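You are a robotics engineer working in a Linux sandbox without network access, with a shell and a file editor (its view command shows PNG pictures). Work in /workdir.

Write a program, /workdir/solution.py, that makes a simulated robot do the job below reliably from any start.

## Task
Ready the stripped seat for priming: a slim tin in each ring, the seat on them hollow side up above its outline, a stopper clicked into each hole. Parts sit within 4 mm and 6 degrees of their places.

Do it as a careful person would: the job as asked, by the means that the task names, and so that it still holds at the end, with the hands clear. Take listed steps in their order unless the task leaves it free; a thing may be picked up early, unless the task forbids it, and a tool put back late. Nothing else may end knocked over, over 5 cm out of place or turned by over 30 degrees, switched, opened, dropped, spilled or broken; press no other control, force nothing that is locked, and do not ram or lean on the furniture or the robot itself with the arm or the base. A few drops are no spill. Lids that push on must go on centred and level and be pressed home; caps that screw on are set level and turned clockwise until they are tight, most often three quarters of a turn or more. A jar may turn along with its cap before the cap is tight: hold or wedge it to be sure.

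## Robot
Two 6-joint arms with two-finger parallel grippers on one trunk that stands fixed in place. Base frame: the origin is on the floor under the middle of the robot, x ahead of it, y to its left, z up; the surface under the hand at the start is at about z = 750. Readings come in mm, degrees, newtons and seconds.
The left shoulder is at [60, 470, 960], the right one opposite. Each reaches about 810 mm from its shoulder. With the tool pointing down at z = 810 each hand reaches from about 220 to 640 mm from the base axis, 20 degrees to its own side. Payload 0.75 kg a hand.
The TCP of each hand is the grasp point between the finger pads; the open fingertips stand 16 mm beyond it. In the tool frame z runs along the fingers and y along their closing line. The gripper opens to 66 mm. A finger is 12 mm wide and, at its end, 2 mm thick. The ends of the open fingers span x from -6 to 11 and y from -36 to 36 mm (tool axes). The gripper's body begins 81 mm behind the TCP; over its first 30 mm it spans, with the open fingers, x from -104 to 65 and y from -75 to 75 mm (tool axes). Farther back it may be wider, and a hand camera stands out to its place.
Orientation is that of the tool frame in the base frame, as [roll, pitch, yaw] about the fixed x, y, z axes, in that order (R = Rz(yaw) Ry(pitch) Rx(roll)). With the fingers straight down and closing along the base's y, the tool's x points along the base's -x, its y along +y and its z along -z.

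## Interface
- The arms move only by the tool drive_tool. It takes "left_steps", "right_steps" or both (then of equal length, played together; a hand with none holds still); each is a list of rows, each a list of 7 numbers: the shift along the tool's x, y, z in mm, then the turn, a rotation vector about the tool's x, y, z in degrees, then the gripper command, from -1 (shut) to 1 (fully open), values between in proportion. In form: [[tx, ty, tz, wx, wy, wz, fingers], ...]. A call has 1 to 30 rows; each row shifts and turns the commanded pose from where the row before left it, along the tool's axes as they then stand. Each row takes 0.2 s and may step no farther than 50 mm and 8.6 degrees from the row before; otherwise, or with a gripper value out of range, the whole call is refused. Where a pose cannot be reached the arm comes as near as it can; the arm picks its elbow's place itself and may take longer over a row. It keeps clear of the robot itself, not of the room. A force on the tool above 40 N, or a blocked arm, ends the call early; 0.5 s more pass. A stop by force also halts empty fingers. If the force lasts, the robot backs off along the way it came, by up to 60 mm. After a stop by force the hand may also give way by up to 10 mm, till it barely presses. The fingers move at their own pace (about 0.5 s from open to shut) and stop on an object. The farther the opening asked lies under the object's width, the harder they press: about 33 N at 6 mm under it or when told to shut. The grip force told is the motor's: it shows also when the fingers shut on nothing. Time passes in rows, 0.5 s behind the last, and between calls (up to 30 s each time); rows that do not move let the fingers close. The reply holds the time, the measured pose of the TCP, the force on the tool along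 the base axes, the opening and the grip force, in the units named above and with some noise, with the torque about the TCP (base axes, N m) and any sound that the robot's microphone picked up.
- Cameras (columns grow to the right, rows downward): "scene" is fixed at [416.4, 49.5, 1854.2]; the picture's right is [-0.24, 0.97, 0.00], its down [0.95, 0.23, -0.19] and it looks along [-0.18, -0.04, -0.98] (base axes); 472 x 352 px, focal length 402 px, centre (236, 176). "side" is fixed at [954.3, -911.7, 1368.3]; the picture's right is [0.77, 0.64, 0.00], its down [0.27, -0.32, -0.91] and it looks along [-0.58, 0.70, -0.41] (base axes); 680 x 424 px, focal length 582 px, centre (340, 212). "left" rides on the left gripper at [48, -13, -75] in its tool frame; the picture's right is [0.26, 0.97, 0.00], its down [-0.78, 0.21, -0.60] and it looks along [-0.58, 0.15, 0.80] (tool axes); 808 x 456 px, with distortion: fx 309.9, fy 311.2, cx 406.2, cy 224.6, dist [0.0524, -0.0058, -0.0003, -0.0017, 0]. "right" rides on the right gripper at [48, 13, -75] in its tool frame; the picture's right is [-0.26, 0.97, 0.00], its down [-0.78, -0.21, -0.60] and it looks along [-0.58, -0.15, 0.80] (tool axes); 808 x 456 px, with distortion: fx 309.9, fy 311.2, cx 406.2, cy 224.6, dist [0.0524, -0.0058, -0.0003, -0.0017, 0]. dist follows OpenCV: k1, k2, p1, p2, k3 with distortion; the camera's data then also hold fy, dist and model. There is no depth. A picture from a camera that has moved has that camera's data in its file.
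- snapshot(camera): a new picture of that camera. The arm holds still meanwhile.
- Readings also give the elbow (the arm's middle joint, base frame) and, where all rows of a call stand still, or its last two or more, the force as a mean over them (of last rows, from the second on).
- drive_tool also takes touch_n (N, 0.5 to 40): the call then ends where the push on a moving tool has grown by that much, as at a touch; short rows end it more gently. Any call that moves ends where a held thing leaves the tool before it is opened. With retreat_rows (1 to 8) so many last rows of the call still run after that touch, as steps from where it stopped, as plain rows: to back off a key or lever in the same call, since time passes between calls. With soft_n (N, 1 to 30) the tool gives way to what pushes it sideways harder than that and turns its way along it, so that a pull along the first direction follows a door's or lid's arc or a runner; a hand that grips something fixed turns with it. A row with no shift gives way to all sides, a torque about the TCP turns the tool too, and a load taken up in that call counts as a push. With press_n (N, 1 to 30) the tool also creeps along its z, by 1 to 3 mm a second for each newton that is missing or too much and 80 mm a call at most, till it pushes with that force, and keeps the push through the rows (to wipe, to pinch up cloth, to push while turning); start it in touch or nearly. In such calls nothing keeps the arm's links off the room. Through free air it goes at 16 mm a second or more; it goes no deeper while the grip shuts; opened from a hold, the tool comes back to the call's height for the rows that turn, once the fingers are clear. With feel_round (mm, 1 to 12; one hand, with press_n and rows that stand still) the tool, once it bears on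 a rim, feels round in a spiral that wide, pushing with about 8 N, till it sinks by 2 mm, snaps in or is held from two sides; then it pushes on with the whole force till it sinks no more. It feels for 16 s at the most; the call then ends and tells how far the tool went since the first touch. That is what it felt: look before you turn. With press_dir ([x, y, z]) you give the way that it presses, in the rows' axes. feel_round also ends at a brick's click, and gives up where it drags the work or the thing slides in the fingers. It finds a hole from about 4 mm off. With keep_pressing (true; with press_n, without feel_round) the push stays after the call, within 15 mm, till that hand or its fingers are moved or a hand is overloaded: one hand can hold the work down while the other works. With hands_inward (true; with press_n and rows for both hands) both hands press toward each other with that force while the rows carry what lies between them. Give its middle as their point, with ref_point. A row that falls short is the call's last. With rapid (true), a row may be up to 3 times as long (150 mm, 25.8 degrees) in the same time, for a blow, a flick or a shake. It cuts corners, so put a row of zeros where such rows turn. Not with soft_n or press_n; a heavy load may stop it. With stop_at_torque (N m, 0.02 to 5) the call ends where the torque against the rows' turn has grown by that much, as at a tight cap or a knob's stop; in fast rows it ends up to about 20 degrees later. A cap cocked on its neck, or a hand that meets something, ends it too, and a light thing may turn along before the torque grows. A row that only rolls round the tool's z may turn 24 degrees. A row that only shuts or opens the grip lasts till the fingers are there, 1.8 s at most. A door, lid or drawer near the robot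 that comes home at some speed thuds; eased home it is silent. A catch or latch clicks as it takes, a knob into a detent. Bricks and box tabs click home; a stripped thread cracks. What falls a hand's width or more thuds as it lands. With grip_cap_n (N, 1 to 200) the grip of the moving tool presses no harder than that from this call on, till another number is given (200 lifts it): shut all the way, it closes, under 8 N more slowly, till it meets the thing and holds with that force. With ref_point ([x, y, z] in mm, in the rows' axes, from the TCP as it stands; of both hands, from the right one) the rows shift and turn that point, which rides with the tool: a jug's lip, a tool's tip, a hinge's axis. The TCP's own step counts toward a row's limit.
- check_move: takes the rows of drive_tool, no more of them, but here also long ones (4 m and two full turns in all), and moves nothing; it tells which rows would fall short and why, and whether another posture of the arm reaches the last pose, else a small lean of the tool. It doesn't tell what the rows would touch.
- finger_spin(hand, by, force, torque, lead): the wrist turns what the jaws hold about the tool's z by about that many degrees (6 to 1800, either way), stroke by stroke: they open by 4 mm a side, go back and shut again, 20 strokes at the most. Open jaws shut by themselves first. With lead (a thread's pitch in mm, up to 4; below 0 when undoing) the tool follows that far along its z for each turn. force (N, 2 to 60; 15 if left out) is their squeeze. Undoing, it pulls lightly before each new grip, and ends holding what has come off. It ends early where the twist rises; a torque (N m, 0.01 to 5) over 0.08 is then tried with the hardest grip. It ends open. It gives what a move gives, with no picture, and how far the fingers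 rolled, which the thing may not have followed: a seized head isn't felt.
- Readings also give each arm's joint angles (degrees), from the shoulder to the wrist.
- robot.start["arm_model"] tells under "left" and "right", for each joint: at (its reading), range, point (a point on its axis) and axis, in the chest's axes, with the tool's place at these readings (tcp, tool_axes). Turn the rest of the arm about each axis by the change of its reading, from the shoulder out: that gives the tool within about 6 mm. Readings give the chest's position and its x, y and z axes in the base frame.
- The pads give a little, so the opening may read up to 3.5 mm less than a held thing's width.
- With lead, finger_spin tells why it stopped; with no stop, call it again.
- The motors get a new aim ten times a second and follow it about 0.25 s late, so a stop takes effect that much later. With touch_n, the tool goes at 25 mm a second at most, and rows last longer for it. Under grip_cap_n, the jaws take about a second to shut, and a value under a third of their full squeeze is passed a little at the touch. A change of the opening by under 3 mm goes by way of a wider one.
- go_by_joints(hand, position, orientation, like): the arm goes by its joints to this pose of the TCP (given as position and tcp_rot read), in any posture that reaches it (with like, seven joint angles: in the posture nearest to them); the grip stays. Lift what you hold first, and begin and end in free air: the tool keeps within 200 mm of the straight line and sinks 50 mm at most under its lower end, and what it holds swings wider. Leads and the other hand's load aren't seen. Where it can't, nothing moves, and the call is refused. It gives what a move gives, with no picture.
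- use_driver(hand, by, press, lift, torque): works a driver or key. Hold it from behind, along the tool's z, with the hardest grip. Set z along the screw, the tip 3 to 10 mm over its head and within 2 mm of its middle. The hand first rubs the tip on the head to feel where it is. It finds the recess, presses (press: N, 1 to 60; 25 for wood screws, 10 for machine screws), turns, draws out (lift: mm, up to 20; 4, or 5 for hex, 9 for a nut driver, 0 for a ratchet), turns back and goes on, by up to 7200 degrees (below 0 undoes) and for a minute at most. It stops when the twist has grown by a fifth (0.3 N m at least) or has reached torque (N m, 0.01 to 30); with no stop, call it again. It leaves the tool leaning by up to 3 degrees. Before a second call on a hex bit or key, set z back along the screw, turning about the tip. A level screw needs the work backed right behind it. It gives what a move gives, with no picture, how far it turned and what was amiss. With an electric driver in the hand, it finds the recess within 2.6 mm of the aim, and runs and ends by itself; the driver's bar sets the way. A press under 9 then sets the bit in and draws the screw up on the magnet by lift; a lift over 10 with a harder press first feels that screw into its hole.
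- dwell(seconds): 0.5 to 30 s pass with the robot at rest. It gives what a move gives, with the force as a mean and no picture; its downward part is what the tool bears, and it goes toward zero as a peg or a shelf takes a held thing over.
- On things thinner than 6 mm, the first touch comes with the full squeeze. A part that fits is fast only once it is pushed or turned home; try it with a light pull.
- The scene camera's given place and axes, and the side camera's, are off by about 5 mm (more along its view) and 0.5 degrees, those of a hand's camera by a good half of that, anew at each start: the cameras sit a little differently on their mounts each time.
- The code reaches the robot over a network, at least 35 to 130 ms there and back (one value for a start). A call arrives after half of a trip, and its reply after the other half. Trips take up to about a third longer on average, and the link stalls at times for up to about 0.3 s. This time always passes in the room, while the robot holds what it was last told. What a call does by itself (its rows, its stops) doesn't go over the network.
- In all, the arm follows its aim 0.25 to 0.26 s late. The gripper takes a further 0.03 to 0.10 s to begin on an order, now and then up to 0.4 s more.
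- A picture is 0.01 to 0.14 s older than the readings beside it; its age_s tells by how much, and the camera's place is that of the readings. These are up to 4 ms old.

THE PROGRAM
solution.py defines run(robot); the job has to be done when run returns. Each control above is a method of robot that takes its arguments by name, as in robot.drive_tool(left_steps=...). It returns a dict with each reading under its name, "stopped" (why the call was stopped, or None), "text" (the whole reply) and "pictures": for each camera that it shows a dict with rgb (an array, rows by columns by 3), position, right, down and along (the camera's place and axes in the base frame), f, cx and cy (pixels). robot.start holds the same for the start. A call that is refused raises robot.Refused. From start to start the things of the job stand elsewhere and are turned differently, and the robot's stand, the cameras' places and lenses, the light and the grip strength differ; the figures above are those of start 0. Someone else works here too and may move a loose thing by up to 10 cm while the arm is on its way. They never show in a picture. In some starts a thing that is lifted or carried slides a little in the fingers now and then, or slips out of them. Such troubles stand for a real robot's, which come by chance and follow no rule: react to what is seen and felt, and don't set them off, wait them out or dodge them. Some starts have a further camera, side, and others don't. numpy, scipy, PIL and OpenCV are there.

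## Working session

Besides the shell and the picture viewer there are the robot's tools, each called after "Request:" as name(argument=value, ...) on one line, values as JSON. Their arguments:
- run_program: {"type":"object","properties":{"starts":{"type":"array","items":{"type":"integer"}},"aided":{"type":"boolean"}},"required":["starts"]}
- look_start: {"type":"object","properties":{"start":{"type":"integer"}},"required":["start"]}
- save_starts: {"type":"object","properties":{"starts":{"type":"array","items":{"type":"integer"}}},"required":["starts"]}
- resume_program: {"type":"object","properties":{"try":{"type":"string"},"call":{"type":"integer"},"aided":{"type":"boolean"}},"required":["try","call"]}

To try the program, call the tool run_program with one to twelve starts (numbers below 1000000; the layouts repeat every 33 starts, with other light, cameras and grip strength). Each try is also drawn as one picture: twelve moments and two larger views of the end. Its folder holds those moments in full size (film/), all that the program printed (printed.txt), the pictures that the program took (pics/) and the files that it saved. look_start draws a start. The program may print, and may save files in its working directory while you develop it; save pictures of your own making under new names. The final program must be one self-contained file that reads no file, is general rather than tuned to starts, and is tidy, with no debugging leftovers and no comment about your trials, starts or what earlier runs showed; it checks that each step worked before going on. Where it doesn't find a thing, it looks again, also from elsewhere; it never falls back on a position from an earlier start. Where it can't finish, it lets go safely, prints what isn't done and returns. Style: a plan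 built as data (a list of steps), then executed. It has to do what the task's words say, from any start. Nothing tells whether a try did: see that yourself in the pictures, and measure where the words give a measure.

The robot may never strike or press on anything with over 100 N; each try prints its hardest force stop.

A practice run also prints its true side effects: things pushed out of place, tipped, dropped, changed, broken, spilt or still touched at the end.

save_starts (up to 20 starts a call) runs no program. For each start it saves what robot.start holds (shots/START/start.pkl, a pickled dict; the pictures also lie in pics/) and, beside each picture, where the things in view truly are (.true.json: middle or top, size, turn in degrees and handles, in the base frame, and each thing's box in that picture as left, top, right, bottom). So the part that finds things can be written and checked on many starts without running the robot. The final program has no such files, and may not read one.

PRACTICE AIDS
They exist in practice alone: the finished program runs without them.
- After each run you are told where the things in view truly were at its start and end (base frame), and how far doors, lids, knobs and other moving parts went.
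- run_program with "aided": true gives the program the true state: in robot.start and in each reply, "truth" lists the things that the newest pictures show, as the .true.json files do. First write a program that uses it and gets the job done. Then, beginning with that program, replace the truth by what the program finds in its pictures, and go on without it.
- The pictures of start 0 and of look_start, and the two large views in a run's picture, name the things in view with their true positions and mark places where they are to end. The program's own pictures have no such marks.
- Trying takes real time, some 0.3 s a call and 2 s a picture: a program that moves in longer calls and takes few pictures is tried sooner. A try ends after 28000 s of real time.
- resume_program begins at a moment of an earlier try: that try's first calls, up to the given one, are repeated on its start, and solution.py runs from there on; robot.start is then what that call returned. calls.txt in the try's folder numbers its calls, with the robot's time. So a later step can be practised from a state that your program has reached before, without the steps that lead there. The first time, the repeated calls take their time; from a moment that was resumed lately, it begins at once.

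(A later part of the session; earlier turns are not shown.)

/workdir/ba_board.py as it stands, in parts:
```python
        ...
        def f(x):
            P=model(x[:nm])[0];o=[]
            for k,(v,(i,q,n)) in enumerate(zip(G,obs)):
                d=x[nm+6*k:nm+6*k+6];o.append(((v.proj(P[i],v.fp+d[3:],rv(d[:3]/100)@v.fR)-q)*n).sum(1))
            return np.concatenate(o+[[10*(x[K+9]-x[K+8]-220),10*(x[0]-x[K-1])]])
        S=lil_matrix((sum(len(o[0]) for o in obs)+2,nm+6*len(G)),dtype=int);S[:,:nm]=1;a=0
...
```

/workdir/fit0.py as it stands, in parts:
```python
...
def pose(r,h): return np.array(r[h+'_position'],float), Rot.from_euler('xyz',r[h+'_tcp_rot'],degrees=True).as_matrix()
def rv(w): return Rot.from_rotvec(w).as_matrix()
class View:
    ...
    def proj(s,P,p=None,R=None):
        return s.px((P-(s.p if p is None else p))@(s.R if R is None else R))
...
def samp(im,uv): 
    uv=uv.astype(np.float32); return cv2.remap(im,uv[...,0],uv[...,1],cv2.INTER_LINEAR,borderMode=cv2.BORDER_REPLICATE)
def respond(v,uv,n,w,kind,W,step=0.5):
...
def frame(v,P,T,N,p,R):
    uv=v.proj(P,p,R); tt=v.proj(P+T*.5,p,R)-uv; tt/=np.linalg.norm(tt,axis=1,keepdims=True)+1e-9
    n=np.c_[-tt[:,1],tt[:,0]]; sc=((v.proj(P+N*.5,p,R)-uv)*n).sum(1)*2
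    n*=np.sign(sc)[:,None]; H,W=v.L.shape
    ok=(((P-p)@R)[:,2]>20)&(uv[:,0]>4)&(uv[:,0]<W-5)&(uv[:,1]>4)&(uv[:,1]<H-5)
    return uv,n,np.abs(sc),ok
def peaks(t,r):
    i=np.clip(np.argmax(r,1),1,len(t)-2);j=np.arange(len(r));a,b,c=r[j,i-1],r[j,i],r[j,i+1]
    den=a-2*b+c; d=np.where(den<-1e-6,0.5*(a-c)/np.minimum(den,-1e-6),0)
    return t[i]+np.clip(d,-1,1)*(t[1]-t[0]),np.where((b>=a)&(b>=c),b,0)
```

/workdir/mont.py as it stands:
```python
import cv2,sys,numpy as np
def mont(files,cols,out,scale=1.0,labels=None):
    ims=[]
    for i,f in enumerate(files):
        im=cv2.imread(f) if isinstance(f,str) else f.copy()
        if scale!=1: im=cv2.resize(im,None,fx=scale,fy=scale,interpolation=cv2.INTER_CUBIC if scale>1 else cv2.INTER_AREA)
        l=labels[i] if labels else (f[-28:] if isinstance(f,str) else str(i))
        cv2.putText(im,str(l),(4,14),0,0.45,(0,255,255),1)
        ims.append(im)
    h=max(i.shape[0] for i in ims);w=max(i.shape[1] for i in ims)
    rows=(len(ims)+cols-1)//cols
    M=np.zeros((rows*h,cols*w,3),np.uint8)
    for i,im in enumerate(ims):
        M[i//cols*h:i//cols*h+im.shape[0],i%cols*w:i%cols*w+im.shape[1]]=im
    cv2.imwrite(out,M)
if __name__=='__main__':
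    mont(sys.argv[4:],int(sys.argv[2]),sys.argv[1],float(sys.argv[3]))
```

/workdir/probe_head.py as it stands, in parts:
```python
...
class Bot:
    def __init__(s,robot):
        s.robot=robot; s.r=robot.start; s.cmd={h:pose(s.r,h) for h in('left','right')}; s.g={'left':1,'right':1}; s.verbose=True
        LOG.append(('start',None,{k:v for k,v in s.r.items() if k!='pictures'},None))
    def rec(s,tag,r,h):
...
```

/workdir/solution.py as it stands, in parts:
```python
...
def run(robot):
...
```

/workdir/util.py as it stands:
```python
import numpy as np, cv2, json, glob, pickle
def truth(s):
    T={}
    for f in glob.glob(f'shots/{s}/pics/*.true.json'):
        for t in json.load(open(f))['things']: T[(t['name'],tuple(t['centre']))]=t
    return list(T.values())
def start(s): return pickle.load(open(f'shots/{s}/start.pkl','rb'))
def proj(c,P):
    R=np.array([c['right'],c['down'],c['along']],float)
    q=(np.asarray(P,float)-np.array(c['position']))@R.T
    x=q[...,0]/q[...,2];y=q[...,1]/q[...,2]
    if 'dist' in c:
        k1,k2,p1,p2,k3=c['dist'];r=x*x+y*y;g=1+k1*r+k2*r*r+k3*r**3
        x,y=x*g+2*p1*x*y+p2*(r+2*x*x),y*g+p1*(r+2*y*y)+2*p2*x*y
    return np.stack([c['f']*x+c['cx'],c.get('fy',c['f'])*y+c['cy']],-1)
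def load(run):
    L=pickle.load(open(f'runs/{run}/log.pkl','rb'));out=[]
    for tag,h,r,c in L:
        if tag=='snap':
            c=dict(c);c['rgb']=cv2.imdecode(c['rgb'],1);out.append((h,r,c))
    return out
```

```bash
cd /workdir; sed -i 's/10\*(x\[K+9\]-x\[K+8\]-220),10\*(x\[0\]-x\[K-1\])/300*(x[K+1]-x[K]-136.5),300*(x[0]-x[K-1])/' ba_board.py; python3 ba_board.py | tail -8
cat > kin0.py <<'E'
from util import *
from fit0 import *
from scipy.optimize import least_squares
np.set_printoptions(precision=2,suppress=True,linewidth=200)
m,V=pickle.load(open('ba_board.pkl','rb'))
J=[0,1,3,4,5,6]
def fk(am,q):
    R=np.eye(3);t=np.zeros(3);A=[];Pp=[]
    for k,j in enumerate(J):
        a=np.array(am['axis'][j]);a/=np.linalg.norm(a);p=np.array(am['point'][j]);A.append(R@a);Pp.append(R@p+t)
        Q=rv(a*np.radians(q[k]-am['at'][j]));t=R@(p-Q@p)+t;R=R@Q
    return R@np.array(am['tcp'])+t+[0,0,960],R@np.array(am['tool_axes']).T,np.array(A),np.array(Pp)+[0,0,960]
if __name__=='__main__':
  for run in('006_start3','006_start21','006_start27'):
    b=np.array([t for t in truth(int(run[9:])) if t['name']=='spraying board'][0]['centre'])
    AM=start(int(run[9:]))['arm_model']
    for h in('left','right'):
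        G=[v for v in V if v['run']==run and v['h']==h and v['n']>150 and v['e']<.25]
        print(run,h,len(G))
        for v in G[:12] if run=='006_start3' else G[:4]:
            Q=v['fR']@v['R'].T; tt=v['fp']+Q@(v['tcp']-v['p']); q=np.array(v['r'][h+'_joint angles'])[J]
            p,R,A,P=fk(AM[h],q)
            print(q,'tcp err',tt-v['tcp'],'rot',Rot.from_matrix(Q).as_rotvec(degrees=True),'fk-read',p-b-v['tcp'],Rot.from_matrix(R@v['Rt'].T).as_rotvec(degrees=True))
E
python3 kin0.py
```

```text
good 144 156 0.1708124605687425 223.5
[ 1.5471e+02  1.5477e+02  1.5640e+02  1.5840e+02  1.6144e+02  1.6465e+02
  1.6800e+02  1.6948e+02  1.6852e+02  1.6300e+02  1.5206e+02  1.3821e+02
  1.2761e+02  1.2052e+02  1.1604e+02  1.1378e+02  1.1352e+02  1.1518e+02
  1.1897e+02  1.2512e+02  1.3469e+02  1.4548e+02  1.5158e+02  1.5389e+02
  1.5469e+02 -1.6123e+02 -2.4740e+01  3.1630e+01  7.9000e+00 -5.8350e+01
 -3.4224e+02  4.8280e+01  1.0210e+01 -1.0994e+02  1.0866e+02  3.4000e-01
  4.0000e-01]
006_start3 left 11
[ 40.6  53.3  15.3  16.1 121.   68.8] tcp err [ 5.95 13.24 -4.83] rot [-2.54  3.65 -4.99] fk-read [-0.33 -0.33  0.11] [-0.09 -0.07  0.02]
[ 41.8  53.8  13.9  15.1 120.6  71.6] tcp err [ 6.63 13.81 -4.78] rot [-2.45  3.75 -5.07] fk-read [ 0.08 -0.26 -0.39] [-0.1   0.03 -0.03]
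[ 41.8  53.2  15.7  15.  119.9  71.5] tcp err [ 6.52 13.74 -4.61] rot [-2.49  3.76 -5.03] fk-read [-0.02 -0.26 -0.06] [-0.03  0.06 -0.01]
[ 41.8  54.6  12.6  14.9 121.8  63.7] tcp err [ 5.51 12.92 -4.69] rot [-2.41  3.56 -4.87] fk-read [0.25 0.14 0.28] [0.04 0.01 0.03]
[54.2 22.6 71.3 -9.8 84.  55.9] tcp err [ 7.01  9.41 -5.86] rot [ 0.03  4.31 -3.04] fk-read [-0.19 -0.4  -0.01] [-0.06  0.03 -0.12]
[ 53.4  55.6  15.3  -2.7 117.8  51.2] tcp err [ 7.15 11.33 -4.9 ] rot [-0.76  4.74 -4.43] fk-read [-0.39 -0.38  0.29] [-0.02 -0.02 -0.03]
[ 81.5  31.5  87.7 -41.   82.1  73.9] tcp err [11.58 16.82 -4.01] rot [ 3.09  3.99 -0.22] fk-read [ 0.22  0.07 -0.05] [0.01 0.05 0.09]
[ 58.8  27.7  75.6 -19.9  87.8  18.7] tcp err [ 5.37 10.37 -5.73] rot [ 0.48  5.18 -2.02] fk-read [ 0.2  -0.07  0.14] [-0.07 -0.03 -0.01]
[ 75.6  37.2  88.1 -33.9  86.   38.1] tcp err [ 7.43 14.73 -3.7 ] rot [2.26 4.83 0.09] fk-read [ 0.09 -0.13  0.19] [-0.1   0.01 -0.  ]
[ 68.2   1.  113.6 -29.9  69.2  10.3] tcp err [ 7.41 11.76 -8.05] rot [ 1.94  3.98 -1.3 ] fk-read [0.17 0.09 0.05] [ 0.07 -0.03  0.03]
[ 78.6  17.9 104.  -35.3  84.7  13.3] tcp err [ 8.14 15.44 -5.41] rot [ 2.63  4.63 -0.38] fk-read [ 0.33 -0.13  0.19] [-0.06 -0.04  0.  ]
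006_start3 right 20
[51.6 32.7 54.8  0.  90.2 92.3] tcp err [2.57 2.64 0.48] rot [1.52 2.72 2.36] fk-read [ 0.09  0.04 -0.16] [-0.04 -0.04  0.06]
[ 46.8  58.   14.3  10.4 112.2  85.6] tcp err [3.4  2.59 1.34] rot [2.25 2.47 2.84] fk-read [-0.12  0.18  0.34] [ 0.01 -0.07  0.  ]
[ 57.2  15.7  86.7  -9.3  61.1 104.5] tcp err [ 1.73  1.16 -0.2 ] rot [0.66 2.21 1.74] fk-read [-0.08  0.16 -0.39] [-0.05  0.04  0.  ]
[50.6 25.4 66.4 -2.6 78.9 52.8] tcp err [1.69 0.96 0.04] rot [1.29 2.53 2.24] fk-read [ 0.07 -0.17  0.26] [ 0.06 -0.03 -0.04]
[ 65.7  36.6  59.1 -23.2  89.5  96.8] tcp err [-0.6   0.26 -3.07] rot [0.12 3.43 1.92] fk-read [ 0.3   0.04 -0.27] [-0.06 -0.   -0.01]
[ 60.7  56.8  14.7 -13.7 113.   79.3] tcp err [ 2.47  2.27 -0.98] rot [0.75 3.34 2.92] fk-read [-0.29  0.27  0.14] [ 0.02 -0.07 -0.04]
[ 82.7  33.   94.7 -48.6  81.8 109.3] tcp err [-1.37 -4.95 -6.11] rot [-1.97  3.27 -0.39] fk-read [ 0.52 -0.38 -0.45] [-0.07 -0.02 -0.07]
[ 61.3  50.8  29.5 -17.3 111.3  54.5] tcp err [ 0.03  0.4  -2.26] rot [0.76 3.66 2.46] fk-read [-0.11  0.53  0.2 ] [0.03 0.   0.05]
[ 69.6  36.8  65.1 -30.1  87.4 131.9] tcp err [-0.19  0.29 -4.7 ] rot [-0.44  3.34  1.37] fk-read [-0.22  0.2  -0.48] [-0.04 -0.    0.03]
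[ 62.2  33.5  68.  -24.2  88.5  78.5] tcp err [-1.69 -1.09 -3.48] rot [0.46 3.56 1.73] fk-read [0.21 0.38 0.2 ] [0.12 0.01 0.03]
[ 65.1  37.2  53.5 -22.2 101.9  61.2] tcp err [-1.05 -0.45 -3.43] rot [0.33 3.68 2.01] fk-read [-0.27 -0.08  0.28] [-0.01 -0.05 -0.03]
[ 73.3  31.   78.6 -37.3  70.1 126.5] tcp err [ 0.14 -2.15 -4.59] rot [-0.95  2.73  1.24] fk-read [ 0.23 -0.33  0.1 ] [-0.06 -0.06  0.02]
006_start21 left 25
[ 45.9  53.5  13.9  13.5 119.3  72. ] tcp err [1.48 3.33 0.33] rot [ 1.04 -0.31  0.07] fk-read [0.26 0.25 0.24] [-0.09  0.04  0.05]
[ 46.   53.4  13.9  12.9 119.7  70.7] tcp err [1.31 3.59 0.44] rot [ 1.   -0.39  0.08] fk-read [-0.08  0.25  0.22] [-0.06 -0.02 -0.02]
[ 66.1  43.8  40.  -11.6 106.4  56.8] tcp err [2.3  3.99 2.82] rot [ 0.62 -0.62 -0.39] fk-read [-0.28 -0.39  0.87] [-0.12 -0.05 -0.03]
[57.  37.6 53.  -4.8 88.8  6.2] tcp err [2.37 4.31 2.  ] rot [ 0.9  -0.37 -0.52] fk-read [ 0.33  0.38 -0.06] [0.04 0.02 0.02]
006_start21 right 23
[ 29.7  59.3  15.5  17.9 107.7  67.9] tcp err [ 2.88 -0.41  2.1 ] rot [0.79 1.47 0.16] fk-read [ 0.32 -0.18 -0.25] [ 0.01 -0.04 -0.01]
[ 29.9  60.   14.1  17.9 108.7  67.1] tcp err [ 3.07 -0.95  2.03] rot [ 0.88  1.51 -0.02] fk-read [-0.15  0.1  -0.28] [-0.06  0.09 -0.02]
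[ 30.   60.   14.1  17.7 108.7  66. ] tcp err [ 2.63 -0.47  2.3 ] rot [0.84 1.37 0.1 ] fk-read [ 0.03 -0.01  0.23] [ 0.01 -0.03  0.  ]
[ 30.   60.   14.3  17.7 108.7  66.4] tcp err [ 2.88 -0.5   1.87] rot [0.79 1.44 0.16] fk-read [0.1  0.   0.16] [ 0.03 -0.   -0.06]
006_start27 left 23
[ 52.5  52.9  16.1   3.5 117.2  52.4] tcp err [3.92 3.11 3.69] rot [ 0.8  -0.03  1.22] fk-read [-0.29 -0.02 -0.11] [-0.01  0.   -0.03]
[ 73.1  25.8  60.  -18.3  91.6  37.3] tcp err [3.42 0.85 8.01] rot [-0.   -0.34  1.12] fk-read [-0.08 -0.18  0.09] [-0.05 -0.05 -0.05]
[ 73.7 -12.8 124.9 -30.1  53.9  85.6] tcp err [4.1  2.87 5.8 ] rot [-0.39 -0.38  0.36] fk-read [-0.29  0.02 -0.32] [ 0.11  0.02 -0.  ]
[43.4 14.7 72.4  6.6 93.9  7.7] tcp err [5.49 2.9  4.28] rot [0.87 0.25 0.85] fk-read [-0.03 -0.21  0.08] [-0.06 -0.07 -0.05]
006_start27 right 23
[38.8 18.3 87.3 10.4 70.4 41.7] tcp err [0.73 3.54 1.  ] rot [ 1.08 -1.09  0.03] fk-read [-0.12 -0.02 -0.6 ] [-0.03  0.03 -0.07]
[ 56.7  54.9  15.3  -9.9 114.1  58.4] tcp err [1.92 9.76 9.45] rot [ 2.72 -1.41  0.3 ] fk-read [-0.11  0.12  0.21] [ 0.09 -0.09 -0.02]
[ 56.5  55.6  14.5  -9.6 114.7  57.1] tcp err [0.09 7.42 1.32] rot [ 1.32 -0.55  0.36] fk-read [ 0.12  0.07 -0.05] [ 0.    0.02 -0.01]
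[ 69.8   8.2 117.  -52.6  46.3 175.3] tcp err [-7.79  9.49  0.6 ] rot [1.11 0.2  1.47] fk-read [0.32 0.17 0.6 ] [ 0.04 -0.06  0.02]
```

```bash
cd /workdir; cat > kin1.py <<'E'
from kin0 import *
def grav(p,R,A,P):
    # lumped masses: forearm, wrist, hand
    ms=[(0.5*(P[1]+P[2]),0.8,1),(0.5*(P[2]+P[3]),0.4,2),(P[3]*.5+P[4]*.5,0.4,3),(P[5],0.2,4),(p+R@np.array([-10,0,-100]),0.7,5)]
    t=np.zeros(6)
    for c,mm,last in ms:
        for j in range(last+1): t[j]+=A[j]@np.cross((c-P[j])/1000,[0,0,-9.81*mm])
    return t
for run in('006_start3','006_start21','006_start27'):
    b=np.array([t for t in truth(int(run[9:])) if t['name']=='spraying board'][0]['centre'])
    AM=start(int(run[9:]))['arm_model']
    for h in('left','right'):
        G=[v for v in V if v['run']==run and v['h']==h and v['n']>170 and v['e']<.22]
        D=[]
        for v in G:
            q=np.array(v['r'][h+'_joint angles'])[J];p,R,A,P=fk(AM[h],q);D.append((q,A,P-b,grav(p,R,A,P)))
        def pred(x,v,d,mode):
            q,A,P,t=d;dq=x[:6].copy()
            if mode>=1:dq=dq+x[12:18]*t
            if mode>=2:dq=dq+x[18:24]*np.radians(q-np.mean([d[0] for d in D],0))
            p=v['p']+v['Rt']@x[6:9];R=rv(v['Rt']@np.radians(x[9:12]))@v['R']
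            for j in range(5,-1,-1):
                Q=rv(A[j]*np.radians(dq[j]));p=P[j]+Q@(p-P[j]);R=Q@R
            return p+x[24:27],R
        for mode in(0,1,2):
            def res(x):
                o=[]
                for v,d in zip(G,D):
                    p,R=pred(x,v,d,mode);Q=v['fR']@R.T;c=np.array([0,-90,0.])
                    o.append(np.r_[(v['fp']+Q@(v['tcp']-v['p']))-(p+(v['tcp']-v['p'])),Rot.from_matrix(Q).as_rotvec(degrees=True)*4])
                return np.array(o)
            sg=np.r_[[5]*6,[2.5]*3,[.3]*3,[1,1,1,5,5,5],[3]*6,[1]*3]
            s=least_squares(lambda x:np.r_[res(x).ravel(),.5*x/sg],np.zeros(27),loss='soft_l1');r=res(s.x);x=s.x
            print(run,h,len(G),mode,'rms',np.sqrt((r**2).mean(0))/[1,1,1,4,4,4],'off',x[:6],'mnt',x[6:12],*(['cmp',x[12:18]] if mode else []),*(['gain',x[18:24]] if mode>1 else []),x[24:])
E
python3 kin1.py
```

```text
006_start3 left 10 0 rms [0.9  1.34 1.16 0.18 0.17 0.12] off [-0.13  0.44  0.31  3.59  0.9  -3.69] mnt [-5.46  4.91  0.97 -0.19  0.33 -0.03] [12.04 10.62  0.91]
006_start3 left 10 1 rms [0.96 1.5  1.05 0.1  0.11 0.13] off [-0.52 -1.34  0.02  3.63  1.45 -4.  ] mnt [-6.78  3.23  2.47  0.11  0.08 -0.01] cmp [ 0.    0.15  0.17 -0.91  0.34  2.39] [9.91 8.2  0.05]
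006_start3 left 10 2 rms [0.58 0.89 0.92 0.12 0.14 0.11] off [-1.22 -1.16  0.61  3.45  2.57 -4.97] mnt [-4.12  0.16 11.06  0.22 -0.05  0.01] cmp [-0.    0.03  0.    0.31  0.63 -9.17] gain [ 1.96  0.64 -0.28  0.91  0.19  0.26] [9.96 1.68 0.  ]
006_start3 right 17 0 rms [0.6  0.62 0.4  0.09 0.24 0.1 ] off [-0.49  0.18  0.15  2.63 -0.17 -2.77] mnt [ 0.76  1.57 -2.57  0.1   0.29 -0.03] [ 5.21 -2.44  0.5 ]
006_start3 right 17 1 rms [0.64 0.57 0.46 0.1  0.16 0.11] off [-0.54  0.49 -0.55  2.93 -0.25 -2.79] mnt [ 0.96  1.73 -3.57  0.11  0.23 -0.03] cmp [ 0.   -0.02  0.16 -0.72 -0.22 -0.31] [ 5.24 -3.15  0.58]
006_start3 right 17 2 rms [0.5  0.48 0.44 0.1  0.12 0.1 ] off [-0.6   0.7   0.61  2.74 -0.21 -2.94] mnt [ 1.    1.79 -1.7   0.1   0.19 -0.03] cmp [ 0.   -0.1  -0.02  0.   -0.19 -5.25] gain [ 0.77  0.1  -0.31  0.53 -0.    0.08] [ 5.06 -1.06  0.45]
006_start21 left 23 0 rms [0.37 0.6  0.52 0.11 0.11 0.11] off [ 0.4  -0.08  0.29 -1.13  0.27 -0.15] mnt [ 0.39  0.51 -1.25  0.26 -0.01  0.  ] [3.12 2.38 0.73]
006_start21 left 23 1 rms [0.35 0.61 0.5  0.09 0.12 0.1 ] off [ 0.42  0.    0.07 -1.2   0.26 -0.13] mnt [ 0.4   0.48 -1.05  0.26 -0.02  0.01] cmp [ 0.   -0.01  0.07  0.34 -0.12 -0.26] [3.22 2.32 1.01]
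006_start21 left 23 2 rms [0.35 0.54 0.5  0.08 0.08 0.11] off [ 0.35 -0.38  1.23 -1.19  0.18 -0.23] mnt [ 0.35  0.49 -0.54  0.24 -0.04  0.01] cmp [ 0.    0.   -0.16  0.53  0.43 -3.08] gain [ 0.26 -0.15 -0.17  0.18  0.15  0.04] [3.31 1.14 0.71]
006_start21 right 19 0 rms [0.59 0.91 1.08 0.19 0.25 0.17] off [-0.58  0.45 -0.08  1.52  0.37 -0.29] mnt [ 1.49  0.87 -3.19  0.09 -0.24 -0.  ] [2.61 0.78 1.49]
006_start21 right 19 1 rms [0.59 0.86 1.08 0.21 0.24 0.15] off [-0.56 -0.01  1.79  1.51  0.48 -0.28] mnt [ 1.53  0.87 -2.92  0.07 -0.23  0.  ] cmp [ 0.    0.03 -0.46 -0.07  0.59  2.69] [3.24 0.96 0.39]
006_start21 right 19 2 rms [0.61 0.79 1.12 0.2  0.22 0.12] off [-0.63 -0.12  1.99  1.33  0.56 -0.31] mnt [ 1.58  0.78 -1.35  0.13 -0.11  0.  ] cmp [-0.    0.   -0.46 -2.81  0.7   2.19] gain [ 0.45 -0.03 -0.3  -2.07 -0.37  0.12] [ 3.67  1.77 -0.17]
006_start27 left 16 0 rms [1.03 0.57 1.02 0.2  0.32 0.12] off [ 0.45  0.25 -0.25 -0.6   0.51  1.32] mnt [-1.22  0.48 -5.18  0.18 -0.13 -0.01] [4.96 2.8  0.86]
006_start27 left 16 1 rms [0.97 0.49 1.01 0.2  0.33 0.11] off [ 0.44  0.2   0.57 -0.66  0.56  1.31] mnt [-1.19  0.34 -5.66  0.24 -0.11 -0.01] cmp [-0.   -0.   -0.17  0.09 -0.72 -1.6 ] [5.13 2.46 0.6 ]
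006_start27 left 16 2 rms [0.95 0.4  0.99 0.15 0.28 0.09] off [ 0.44  1.09 -1.32 -0.47  0.49  1.23] mnt [-1.38  0.07 -2.92  0.1  -0.19 -0.  ] cmp [ 0.   -0.17  0.28 -0.11  1.62 -5.66] gain [ 0.66  1.47  0.55 -0.06  1.26  0.08] [5.6  1.94 1.66]
006_start27 right 22 0 rms [0.83 0.73 1.72 0.31 0.17 0.15] off [ 0.15  0.15  0.09 -0.14 -1.78 -0.03] mnt [ 0.71 -1.26 -4.08 -0.2   0.11  0.03] [-2.32  2.5   0.37]
006_start27 right 22 1 rms [0.79 0.67 1.66 0.3  0.16 0.15] off [ 0.14  0.06 -1.12 -0.16 -1.85 -0.03] mnt [ 0.91 -1.02 -4.39 -0.21  0.08  0.02] cmp [-0.    0.01  0.34  0.1  -0.15  0.48] [-2.05  2.38  0.3 ]
006_start27 right 22 2 rms [0.79 0.64 1.62 0.3  0.16 0.13] off [ 0.2   0.2  -1.56 -0.15 -1.7  -0.01] mnt [ 0.54 -0.91 -1.92 -0.2   0.01  0.02] cmp [-0.   -0.03  0.46  0.28 -0.1  -5.27] gain [0.55 0.66 0.45 0.19 0.38 0.26] [-2.54  2.99  1.27]
```

```bash
cd /workdir; python3 - <<'E'
from util import *
from mont import mont
ims=[];lab=[]
for h,r,c in load('006_start21'):
    if r['tag']=='fingers' and h=='left':
        g=(255*(c['rgb'][...,::-1]/255.)**.6).astype(np.uint8).copy()
        for x in range(0,808,50):
            for y in range(0,456,50): cv2.circle(g,(x,y),1,(0,255,0) if (x%100 or y%100) else (0,0,255),-1)
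        ims.append(g);lab.append(r['left_width'])
mont(ims,2,'v/a.png',1.1,lab)
E
```

```text
(no output)
```

View /workdir/v/a.png

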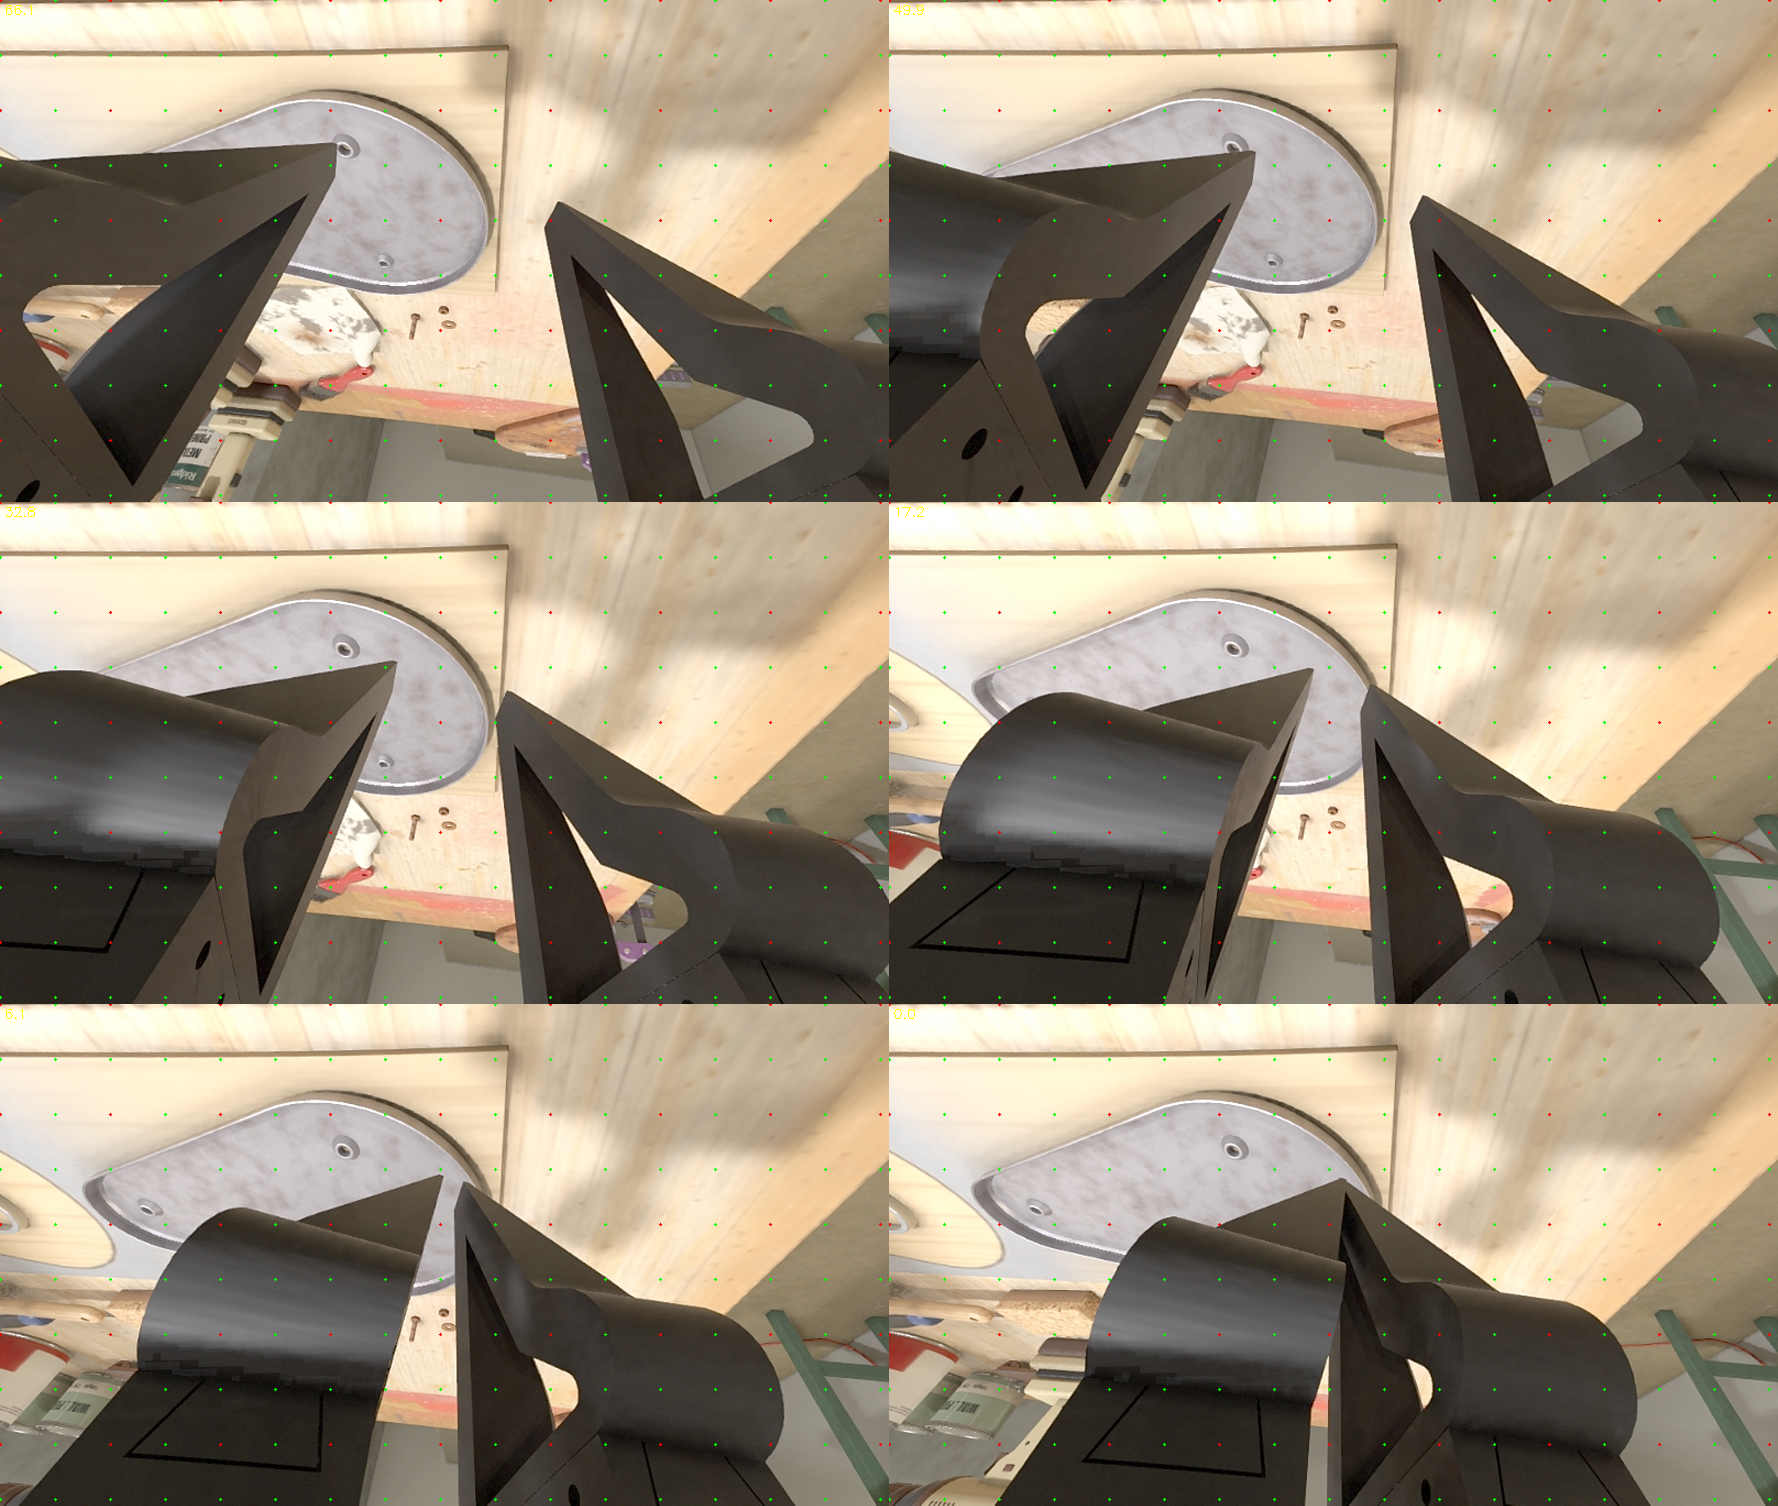

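```bash
cd /workdir; cat > ba_fing.py <<'E'
from util import *
from fit0 import *
from scipy.optimize import least_squares
from scipy.sparse import lil_matrix
np.set_printoptions(precision=2,suppress=True,linewidth=200)
V=[]
def add(c,r,h,key):
    v=View(c);p,R=pose(r,h);v.p=R.T@(v.p-p);v.R=R.T@v.R;v.w=r[h+'_width'];v.key=key+h;v.h=h;V.append(v);del v.C,v.rgb;v.c={k:x for k,x in c.items() if k!='rgb'}
for s in range(33):
    st=start(s)
    for h in('left','right'):add(st['pictures'][h],st,h,f's{s}')
for run in('006_start3','006_start21','006_start27'):
    for i,(h,r,c) in enumerate(load(run)):
        if r['tag']=='fingers' and r[h+'_width']>15:add(c,r,h,'s'+run[9:])
NOM={}
for h in('left','right'):
    G=[v for v in V if v.h==h and v.w>65];NOM[h]=(np.mean([v.p for v in G],0),Rot.from_matrix([v.R for v in G]).mean().as_matrix());print(h,NOM[h][0],np.round(NOM[h][1].T,4).tolist(),np.std([v.p for v in G],0))
for v in V:v.p,v.R=NOM[v.h]
v=[v for v in V if v.key=='s21left'][0]
def ray(v,u):
    c=v.c;q=cv2.undistortPoints(np.array([[u]],float),np.array([[c['f'],0,c['cx']],[0,c['fy'],c['cy']],[0,0,1]]),c['dist'])[0,0];return v.R@np.r_[q,1]
def hit(u,y):d=ray(v,u);return v.p+d*(y-v.p[1])/d[1]
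for u,y in[((305,130),-33),((304,161),-33),((159,436),-33),((507,184),33),((496,207),33),((543,450),33)]:print(u,hit(u,y))
# lines of the +y finger, y from its inner face
m=np.array([6,2,16, 20,22,-40,  6,0,16,-5,0,16, -5,0,16,-12,0,-55.])
def lines(m,w):
    P=[];T=[];N=[]
    for sg in(1,-1):
        for k,(a,b,n) in enumerate([(.08,.75,14),(.2,.8,6),(.04,.75,20)]):
            A=m[6*k:6*k+3]+[0,w/2,0];B=m[6*k+3:6*k+6]+[0,w/2,0];t=np.linspace(a,b,n)[:,None]
            f=np.array([1,sg,1]);P.append((A+t*(B-A))*f);T.append(np.tile((B-A)/np.linalg.norm(B-A)*f,(n,1)));N.append(np.tile(np.array([[1,1,1],[0,-1,.3],[-.3,-1,0]][k])*f,(n,1)))
    return np.vstack(P),np.vstack(T),np.vstack(N).astype(float)
def meas(v,m,p,R,W):
    P,T,N=lines(m,v.w);uv,n,sc,ok=frame(v,P,T,N,p,R);im=np.exp(v.L);L=v.L;v.L=np.sqrt(im)
    t,r=respond(v,uv,n,0*sc,np.array(['L+']*len(P)),W);v.L=L;d,s=peaks(t,r);q=uv+n*d[:,None]
    ok&=(s>1.0)&(samp(im,(q-n*3)[None])[0]<90)
    if v.w<40:
        near=np.repeat([v.h=='right',v.h=='left'],40);kk=np.tile(np.r_[[0]*14,[1]*6,[2]*20],2);ok&=~(near&(kk>0));ok&=~((kk==0)&(np.tile(np.arange(40),2)>8))
    return np.nonzero(ok)[0],q[ok],n[ok]
keys=sorted({v.key for v in V});X=np.zeros((len(keys),6));sg=np.array([2.5]*3+[.3]*3)
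def cam(v,X):x=X[keys.index(v.key)];return v.p+x[:3],rv(np.radians(x[3:]))@v.R
for W in(40,30,20,12,8,5,3,3):
    obs=[meas(v,m,*cam(v,X),W) for v in V];m0=m.copy()
    def f(x):
        mm=x[:18];X=x[18:].reshape(-1,6);o=[((v.proj(lines(mm,v.w)[0][i],*cam(v,X))-q)*n).sum(1) for v,(i,q,n) in zip(V,obs)]
        return np.concatenate(o+[(X/sg).ravel()*.5,(mm-m0)*.05,300*(mm[[2,5,7,10,13,16,17,6,9]]-[16,-40,0,0,0,0,-55,6,-5])])
    S=lil_matrix((sum(len(o[0]) for o in obs)+X.size+27,18+X.size),dtype=int);S[:,:18]=1;a=0
    for v,o in zip(V,obs):k=keys.index(v.key);S[a:a+len(o[0]),18+6*k:24+6*k]=1;a+=len(o[0])
    for k in range(X.size):S[a+k,18+k]=1
    s=least_squares(f,np.r_[m,X.ravel()],jac_sparsity=S,loss='soft_l1',f_scale=W/8,max_nfev=12,x_scale='jac');m=s.x[:18];X=s.x[18:].reshape(-1,6)
    print(W,a,np.median(abs(s.fun[:a])),m,'mean',X.mean(0),'sd',X.std(0))
for k in keys:
    if k[1:-4] in('3','21','27') or k[1:-5] in('3','21','27'):print(k,X[keys.index(k)])
pickle.dump((m,keys,X,NOM),open('ba_fing.pkl','wb'))
E
time python3 ba_fing.py
```

```text
left [ 48.07 -12.81 -74.91] [[0.2561, 0.9666, 0.0002], [-0.7757, 0.2057, -0.5966], [-0.5767, 0.1527, 0.8025]] [0.55 0.53 0.18]
right [ 48.25  12.75 -75.19] [[-0.2556, 0.9668, 0.0001], [-0.7759, -0.2051, -0.5966], [-0.5768, -0.1526, 0.8025]] [0.25 0.18 0.18]
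(305, 130) [  9.13 -33.    14.8 ]
(304, 161) [ -1.56 -33.    16.15]
(159, 436) [ -9.37 -33.   -56.16]
(507, 184) [ 7.04 33.   16.93]
(496, 207) [-1.95 33.   16.23]
(543, 450) [-17.02  33.   -50.25]
40 6571 1.0282067872541116 [  6.64   2.4   16.    20.17  21.24 -40.     6.    -0.01  15.66  -5.    -0.01  13.1   -4.1    0.03   2.63 -13.59   0.07 -55.  ] mean [-0.44  0.07 -0.1  -0.04 -0.46 -0.02] sd [1.31 1.01 2.87 0.52 0.59 0.36]
30 6545 0.35146354996705786 [  7.7    2.82  16.    21.88  17.31 -40.     6.    -0.    17.14  -5.    -0.    15.68  -3.88   0.02   4.72 -13.93  -0.01 -55.  ] mean [-0.37  0.04  0.72 -0.05 -0.03 -0.03] sd [1.82 3.42 3.16 1.59 0.41 0.68]
20 6500 0.3120583424009715 [  9.92   3.99  16.    23.55  19.83 -40.     6.    -0.    20.73  -5.    -0.    18.86 -19.27   0.2  -75.29 -16.47   1.79 -55.  ] mean [ 0.83 -0.07  4.3  -0.11  0.06 -0.06] sd [1.86 2.91 3.1  1.35 0.45 0.62]
12 3222 0.30898468170831517 [  9.92   3.99  16.    23.55  19.83 -40.     6.    -0.    20.73  -5.    -0.    18.85 -19.27  -0.01 -75.29 -16.47   0.04 -55.  ] mean [ 0.83 -0.07  4.3  -0.11  0.06 -0.06] sd [1.86 2.91 3.1  1.35 0.45 0.62]
8 3210 0.2944002529149834 [  9.92   3.99  16.    23.55  19.84 -40.     6.    -0.    20.74  -5.     0.    18.54 -19.27  -0.   -75.29 -16.47   0.   -55.  ] mean [ 0.83 -0.08  4.31 -0.11  0.07 -0.06] sd [1.86 2.91 3.09 1.35 0.45 0.62]
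5 3196 0.14909226918580187 [  9.09   2.78  16.    21.02  25.01 -40.     6.    -0.    18.79  -5.     0.    12.9  -19.27  -0.   -75.29 -16.47   0.   -55.  ] mean [ 0.63  0.16  1.47  0.    0.03 -0.  ] sd [1.98 1.65 3.07 0.18 0.2  0.25]
3 3152 0.15418544001511736 [  9.09   2.78  16.    21.02  25.01 -40.     6.    -0.    18.73  -5.     0.    12.64 -21.01  -0.   -74.7  -18.14   0.   -55.  ] mean [ 0.63  0.16  1.48  0.    0.03 -0.  ] sd [1.98 1.65 3.07 0.17 0.2  0.25]
3 3155 0.136892650054377 [  8.25   1.87  16.    20.01  24.81 -40.     6.    -0.    17.72  -5.     0.    10.35 -21.3   -0.   -76.06 -18.78  -0.   -55.  ] mean [ 0.15  0.16 -0.21  0.   -0.01 -0.  ] sd [2.03 1.67 3.07 0.12 0.2  0.24]
s21left [ 1.13  0.4  -2.11  0.33 -0.06 -0.27]
s21right [ 1.61  0.34 -1.56 -0.07 -0.29 -0.01]
s27left [-0.5  -0.13 -4.    0.05 -0.22 -0.02]
s27right [ 0.73 -1.7  -1.25 -0.19  0.    0.16]
s30left [ 1.05  0.57 -3.46 -0.01 -0.06 -0.15]
s31left [ 4.27  0.6  -5.29 -0.06  0.31  0.05]
s32left [ 0.57 -0.58  0.17  0.08  0.11 -0.15]
s3left [-2.4   1.25  6.11  0.12 -0.   -0.16]
s3right [ 1.33  0.84 -0.28 -0.05  0.24 -0.23]
real	0m26.127s
user	0m26.017s
sys	0m0.292s
```

```bash
cd /workdir; python3 - <<'E'
s=open('ba_fing.py').read()
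s=s.replace("m=np.array([6,2,16, 20,22,-40,  6,0,16,-5,0,16, -5,0,16,-12,0,-55.])","m=np.array([8.2,1.9,16, 20,24,-40,  8,0,16,-2,0,16, -2,0,16,-14,0,-55.]);FREE=[0,1,3,4,8,11,12,15,13,16]")
a=s.index("for W in(40");b=s.index("for k in keys:")
s=s[:a]+'''
for W in(30,20,12,8,5,3,3,3):
  obs=[meas(v,m,*cam(v,X),W) for v in V]
  for it in range(3):
    nf=len(FREE);n=nf+X.size;H=np.zeros((n,n));g=np.zeros(n);E=[]
    for v,(i,q,nn) in zip(V,obs):
        k=keys.index(v.key)
        def f(d):
            mm=m.copy();mm[FREE]+=d[:nf];x=X[k]+d[nf:];return ((v.proj(lines(mm,v.w)[0][i],v.p+x[:3],rv(np.radians(x[3:]))@v.R)-q)*nn).sum(1)
        e=f(np.zeros(nf+6));Jm=np.array([(f(d*1e-3)-e)/1e-3 for d in np.eye(nf+6)]).T;w=1/(1+(e/(W/8))**2)/.5**2
        ix=np.r_[np.arange(nf),nf+6*k+np.arange(6)];H[np.ix_(ix,ix)]+=Jm.T@(Jm*w[:,None]);g[ix]+=Jm.T@(w*e);E.append(e)
    pr=np.r_[[.1 if W<12 else 1e4]*nf,np.tile(1/sg**2,len(keys))];d=-np.linalg.solve(H+np.diag(pr),g+pr*np.r_[[0]*nf,X.ravel()]);m[FREE]+=d[:nf];X+=d[nf:].reshape(-1,6)
  E=np.concatenate(E);print(W,len(E),np.median(abs(E)),m,'mean',X.mean(0),'sd',X.std(0))
print(np.sqrt(np.diag(np.linalg.inv(H+np.diag(pr))))[:nf+12])
'''+s[b:]
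open('ba_fing.py','w').write(s)
E
time python3 ba_fing.py | tail -16
```

```text
12 6449 0.2436852607479295 [  8.43   1.92  16.    20.4   23.99 -40.     8.     0.    15.88  -2.     0.    15.89  -2.25   0.45  16.   -14.38   0.83 -55.  ] mean [ 0.58  0.1   0.07 -0.01 -0.16 -0.02] sd [1.95 3.49 3.09 1.55 0.21 0.81]
8 6409 0.11222059547711805 [  8.14   1.99  16.    19.9   24.9  -40.     8.     0.    15.24  -2.     0.    15.33  -1.03  -0.13  16.   -25.33   6.27 -55.  ] mean [-0.02  0.08 -0.01 -0.03 -0.   -0.04] sd [2.09 1.65 3.09 0.15 0.17 0.17]
5 6380 0.10202468053283056 [  8.16   2.04  16.    19.75  25.58 -40.     8.     0.    15.21  -2.     0.    15.29  -0.93  -0.15  16.   -26.49   6.9  -55.  ] mean [ 0.01  0.09  0.02 -0.02  0.   -0.04] sd [2.1  1.7  3.09 0.15 0.17 0.2 ]
3 6357 0.09696780583509522 [  8.15   2.05  16.    19.77  25.46 -40.     8.     0.    15.19  -2.     0.    15.27  -0.93  -0.15  16.   -26.46   6.88 -55.  ] mean [-0.    0.09  0.   -0.02 -0.   -0.04] sd [2.09 1.69 3.08 0.15 0.16 0.2 ]
3 6360 0.09552621322911978 [  8.15   2.04  16.    19.78  25.44 -40.     8.     0.    15.19  -2.     0.    15.27  -0.94  -0.15  16.   -26.44   6.88 -55.  ] mean [ 0.    0.08  0.   -0.02  0.   -0.04] sd [2.09 1.69 3.08 0.15 0.16 0.2 ]
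3 6359 0.09590125551465578 [  8.15   2.04  16.    19.77  25.45 -40.     8.     0.    15.19  -2.     0.    15.27  -0.93  -0.15  16.   -26.45   6.88 -55.  ] mean [-0.    0.09  0.   -0.02  0.   -0.04] sd [2.09 1.69 3.08 0.15 0.16 0.2 ]
[0.32 0.17 0.32 0.23 0.31 0.31 0.33 0.33 0.04 0.06 0.32 0.19 0.32 0.09 0.1  0.07 0.32 0.19 0.33 0.09 0.1  0.07]
s21left [ 1.01 -0.06 -1.95  0.15 -0.05 -0.37]
s21right [ 1.49  0.7  -1.41  0.08 -0.28  0.07]
s27left [-0.65 -0.78 -3.95 -0.23 -0.19 -0.18]
s27right [ 0.63 -1.62 -1.09 -0.16  0.    0.15]
s30left [ 1.    0.6  -3.26  0.   -0.11 -0.12]
s31left [ 4.34  0.24 -5.2  -0.21  0.23 -0.01]
s32left [ 0.51 -0.48  0.19  0.13  0.11 -0.1 ]
s3left [-2.53  1.06  6.22  0.03  0.03 -0.2 ]
s3right [ 1.23  1.13 -0.22  0.06  0.25 -0.16]
real	0m8.616s
user	0m8.657s
sys	0m0.212s
```

```bash
cd /workdir
cat > kin2.py <<'E'
from kin0 import *
def ik(am,p,R,q):
    q=np.array(q,float)
    for it in range(30):
        pp,RR,A,P=fk(am,q);e=np.r_[p-pp,200*Rot.from_matrix(R@RR.T).as_rotvec()]
        Jm=np.c_[np.cross(A,pp-P),200*A].T;d=np.linalg.solve(Jm.T@Jm+np.eye(6)*1,Jm.T@e);q+=np.degrees(d*min(1,.3/abs(d).max()))
        if abs(e).max()<1e-3:break
    return q,abs(e).max()
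if __name__=='__main__':
  for run in('006_start3','006_start21'):
    L=pickle.load(open(f'runs/{run}/log.pkl','rb'));AM=L[0][2]['arm_model']
    for h in('left','right'):
        q0=np.array(AM[h]['at'])[J];print(run,h);k=0
        for tag,hh,r,c in L:
            if tag=='move' and hh==h:
                q=np.array(r[h+'_joint angles'])[J];qm,_=ik(AM[h],*pose(r,h),q);qc,e=ik(AM[h],*c,q)
                k+=1
                if k<22 and e<.01 and run=='006_start21':print(''.join('+' if d>2 else '-' if d<-2 else '0' for d in qm-q0),qm-qc,np.round(qm),np.array(r[h+'_wrist_force']))
                q0=qm
E
python3 kin2.py
```

```text
006_start3 left
006_start3 right
006_start21 left
006_start21 right
--+0-- [-0.35 -0.14  0.29  0.88  0.38 -0.49] [ -2. -13. 106.   1.  87.  -3.] [-4.7  1.2 -2.6]
++--++ [  0.92  13.01 -24.91 -13.39  17.65  50.84] [ 54.  57.  16. -20. 102. 126.] [-3.2 -4.4  0.7]
--++-- [ -4.04 -47.2   77.81   1.41 -46.07  22.56] [ 22.   2. 111.  29.  49.  96.] [ 7.2  3.3 -0.1]
+0--+- [ -5.04 -30.92  55.87   7.65 -19.56  45.1 ] [40. 28. 75. -6. 86. 88.] [ 2.7  1.  -0.7]
```

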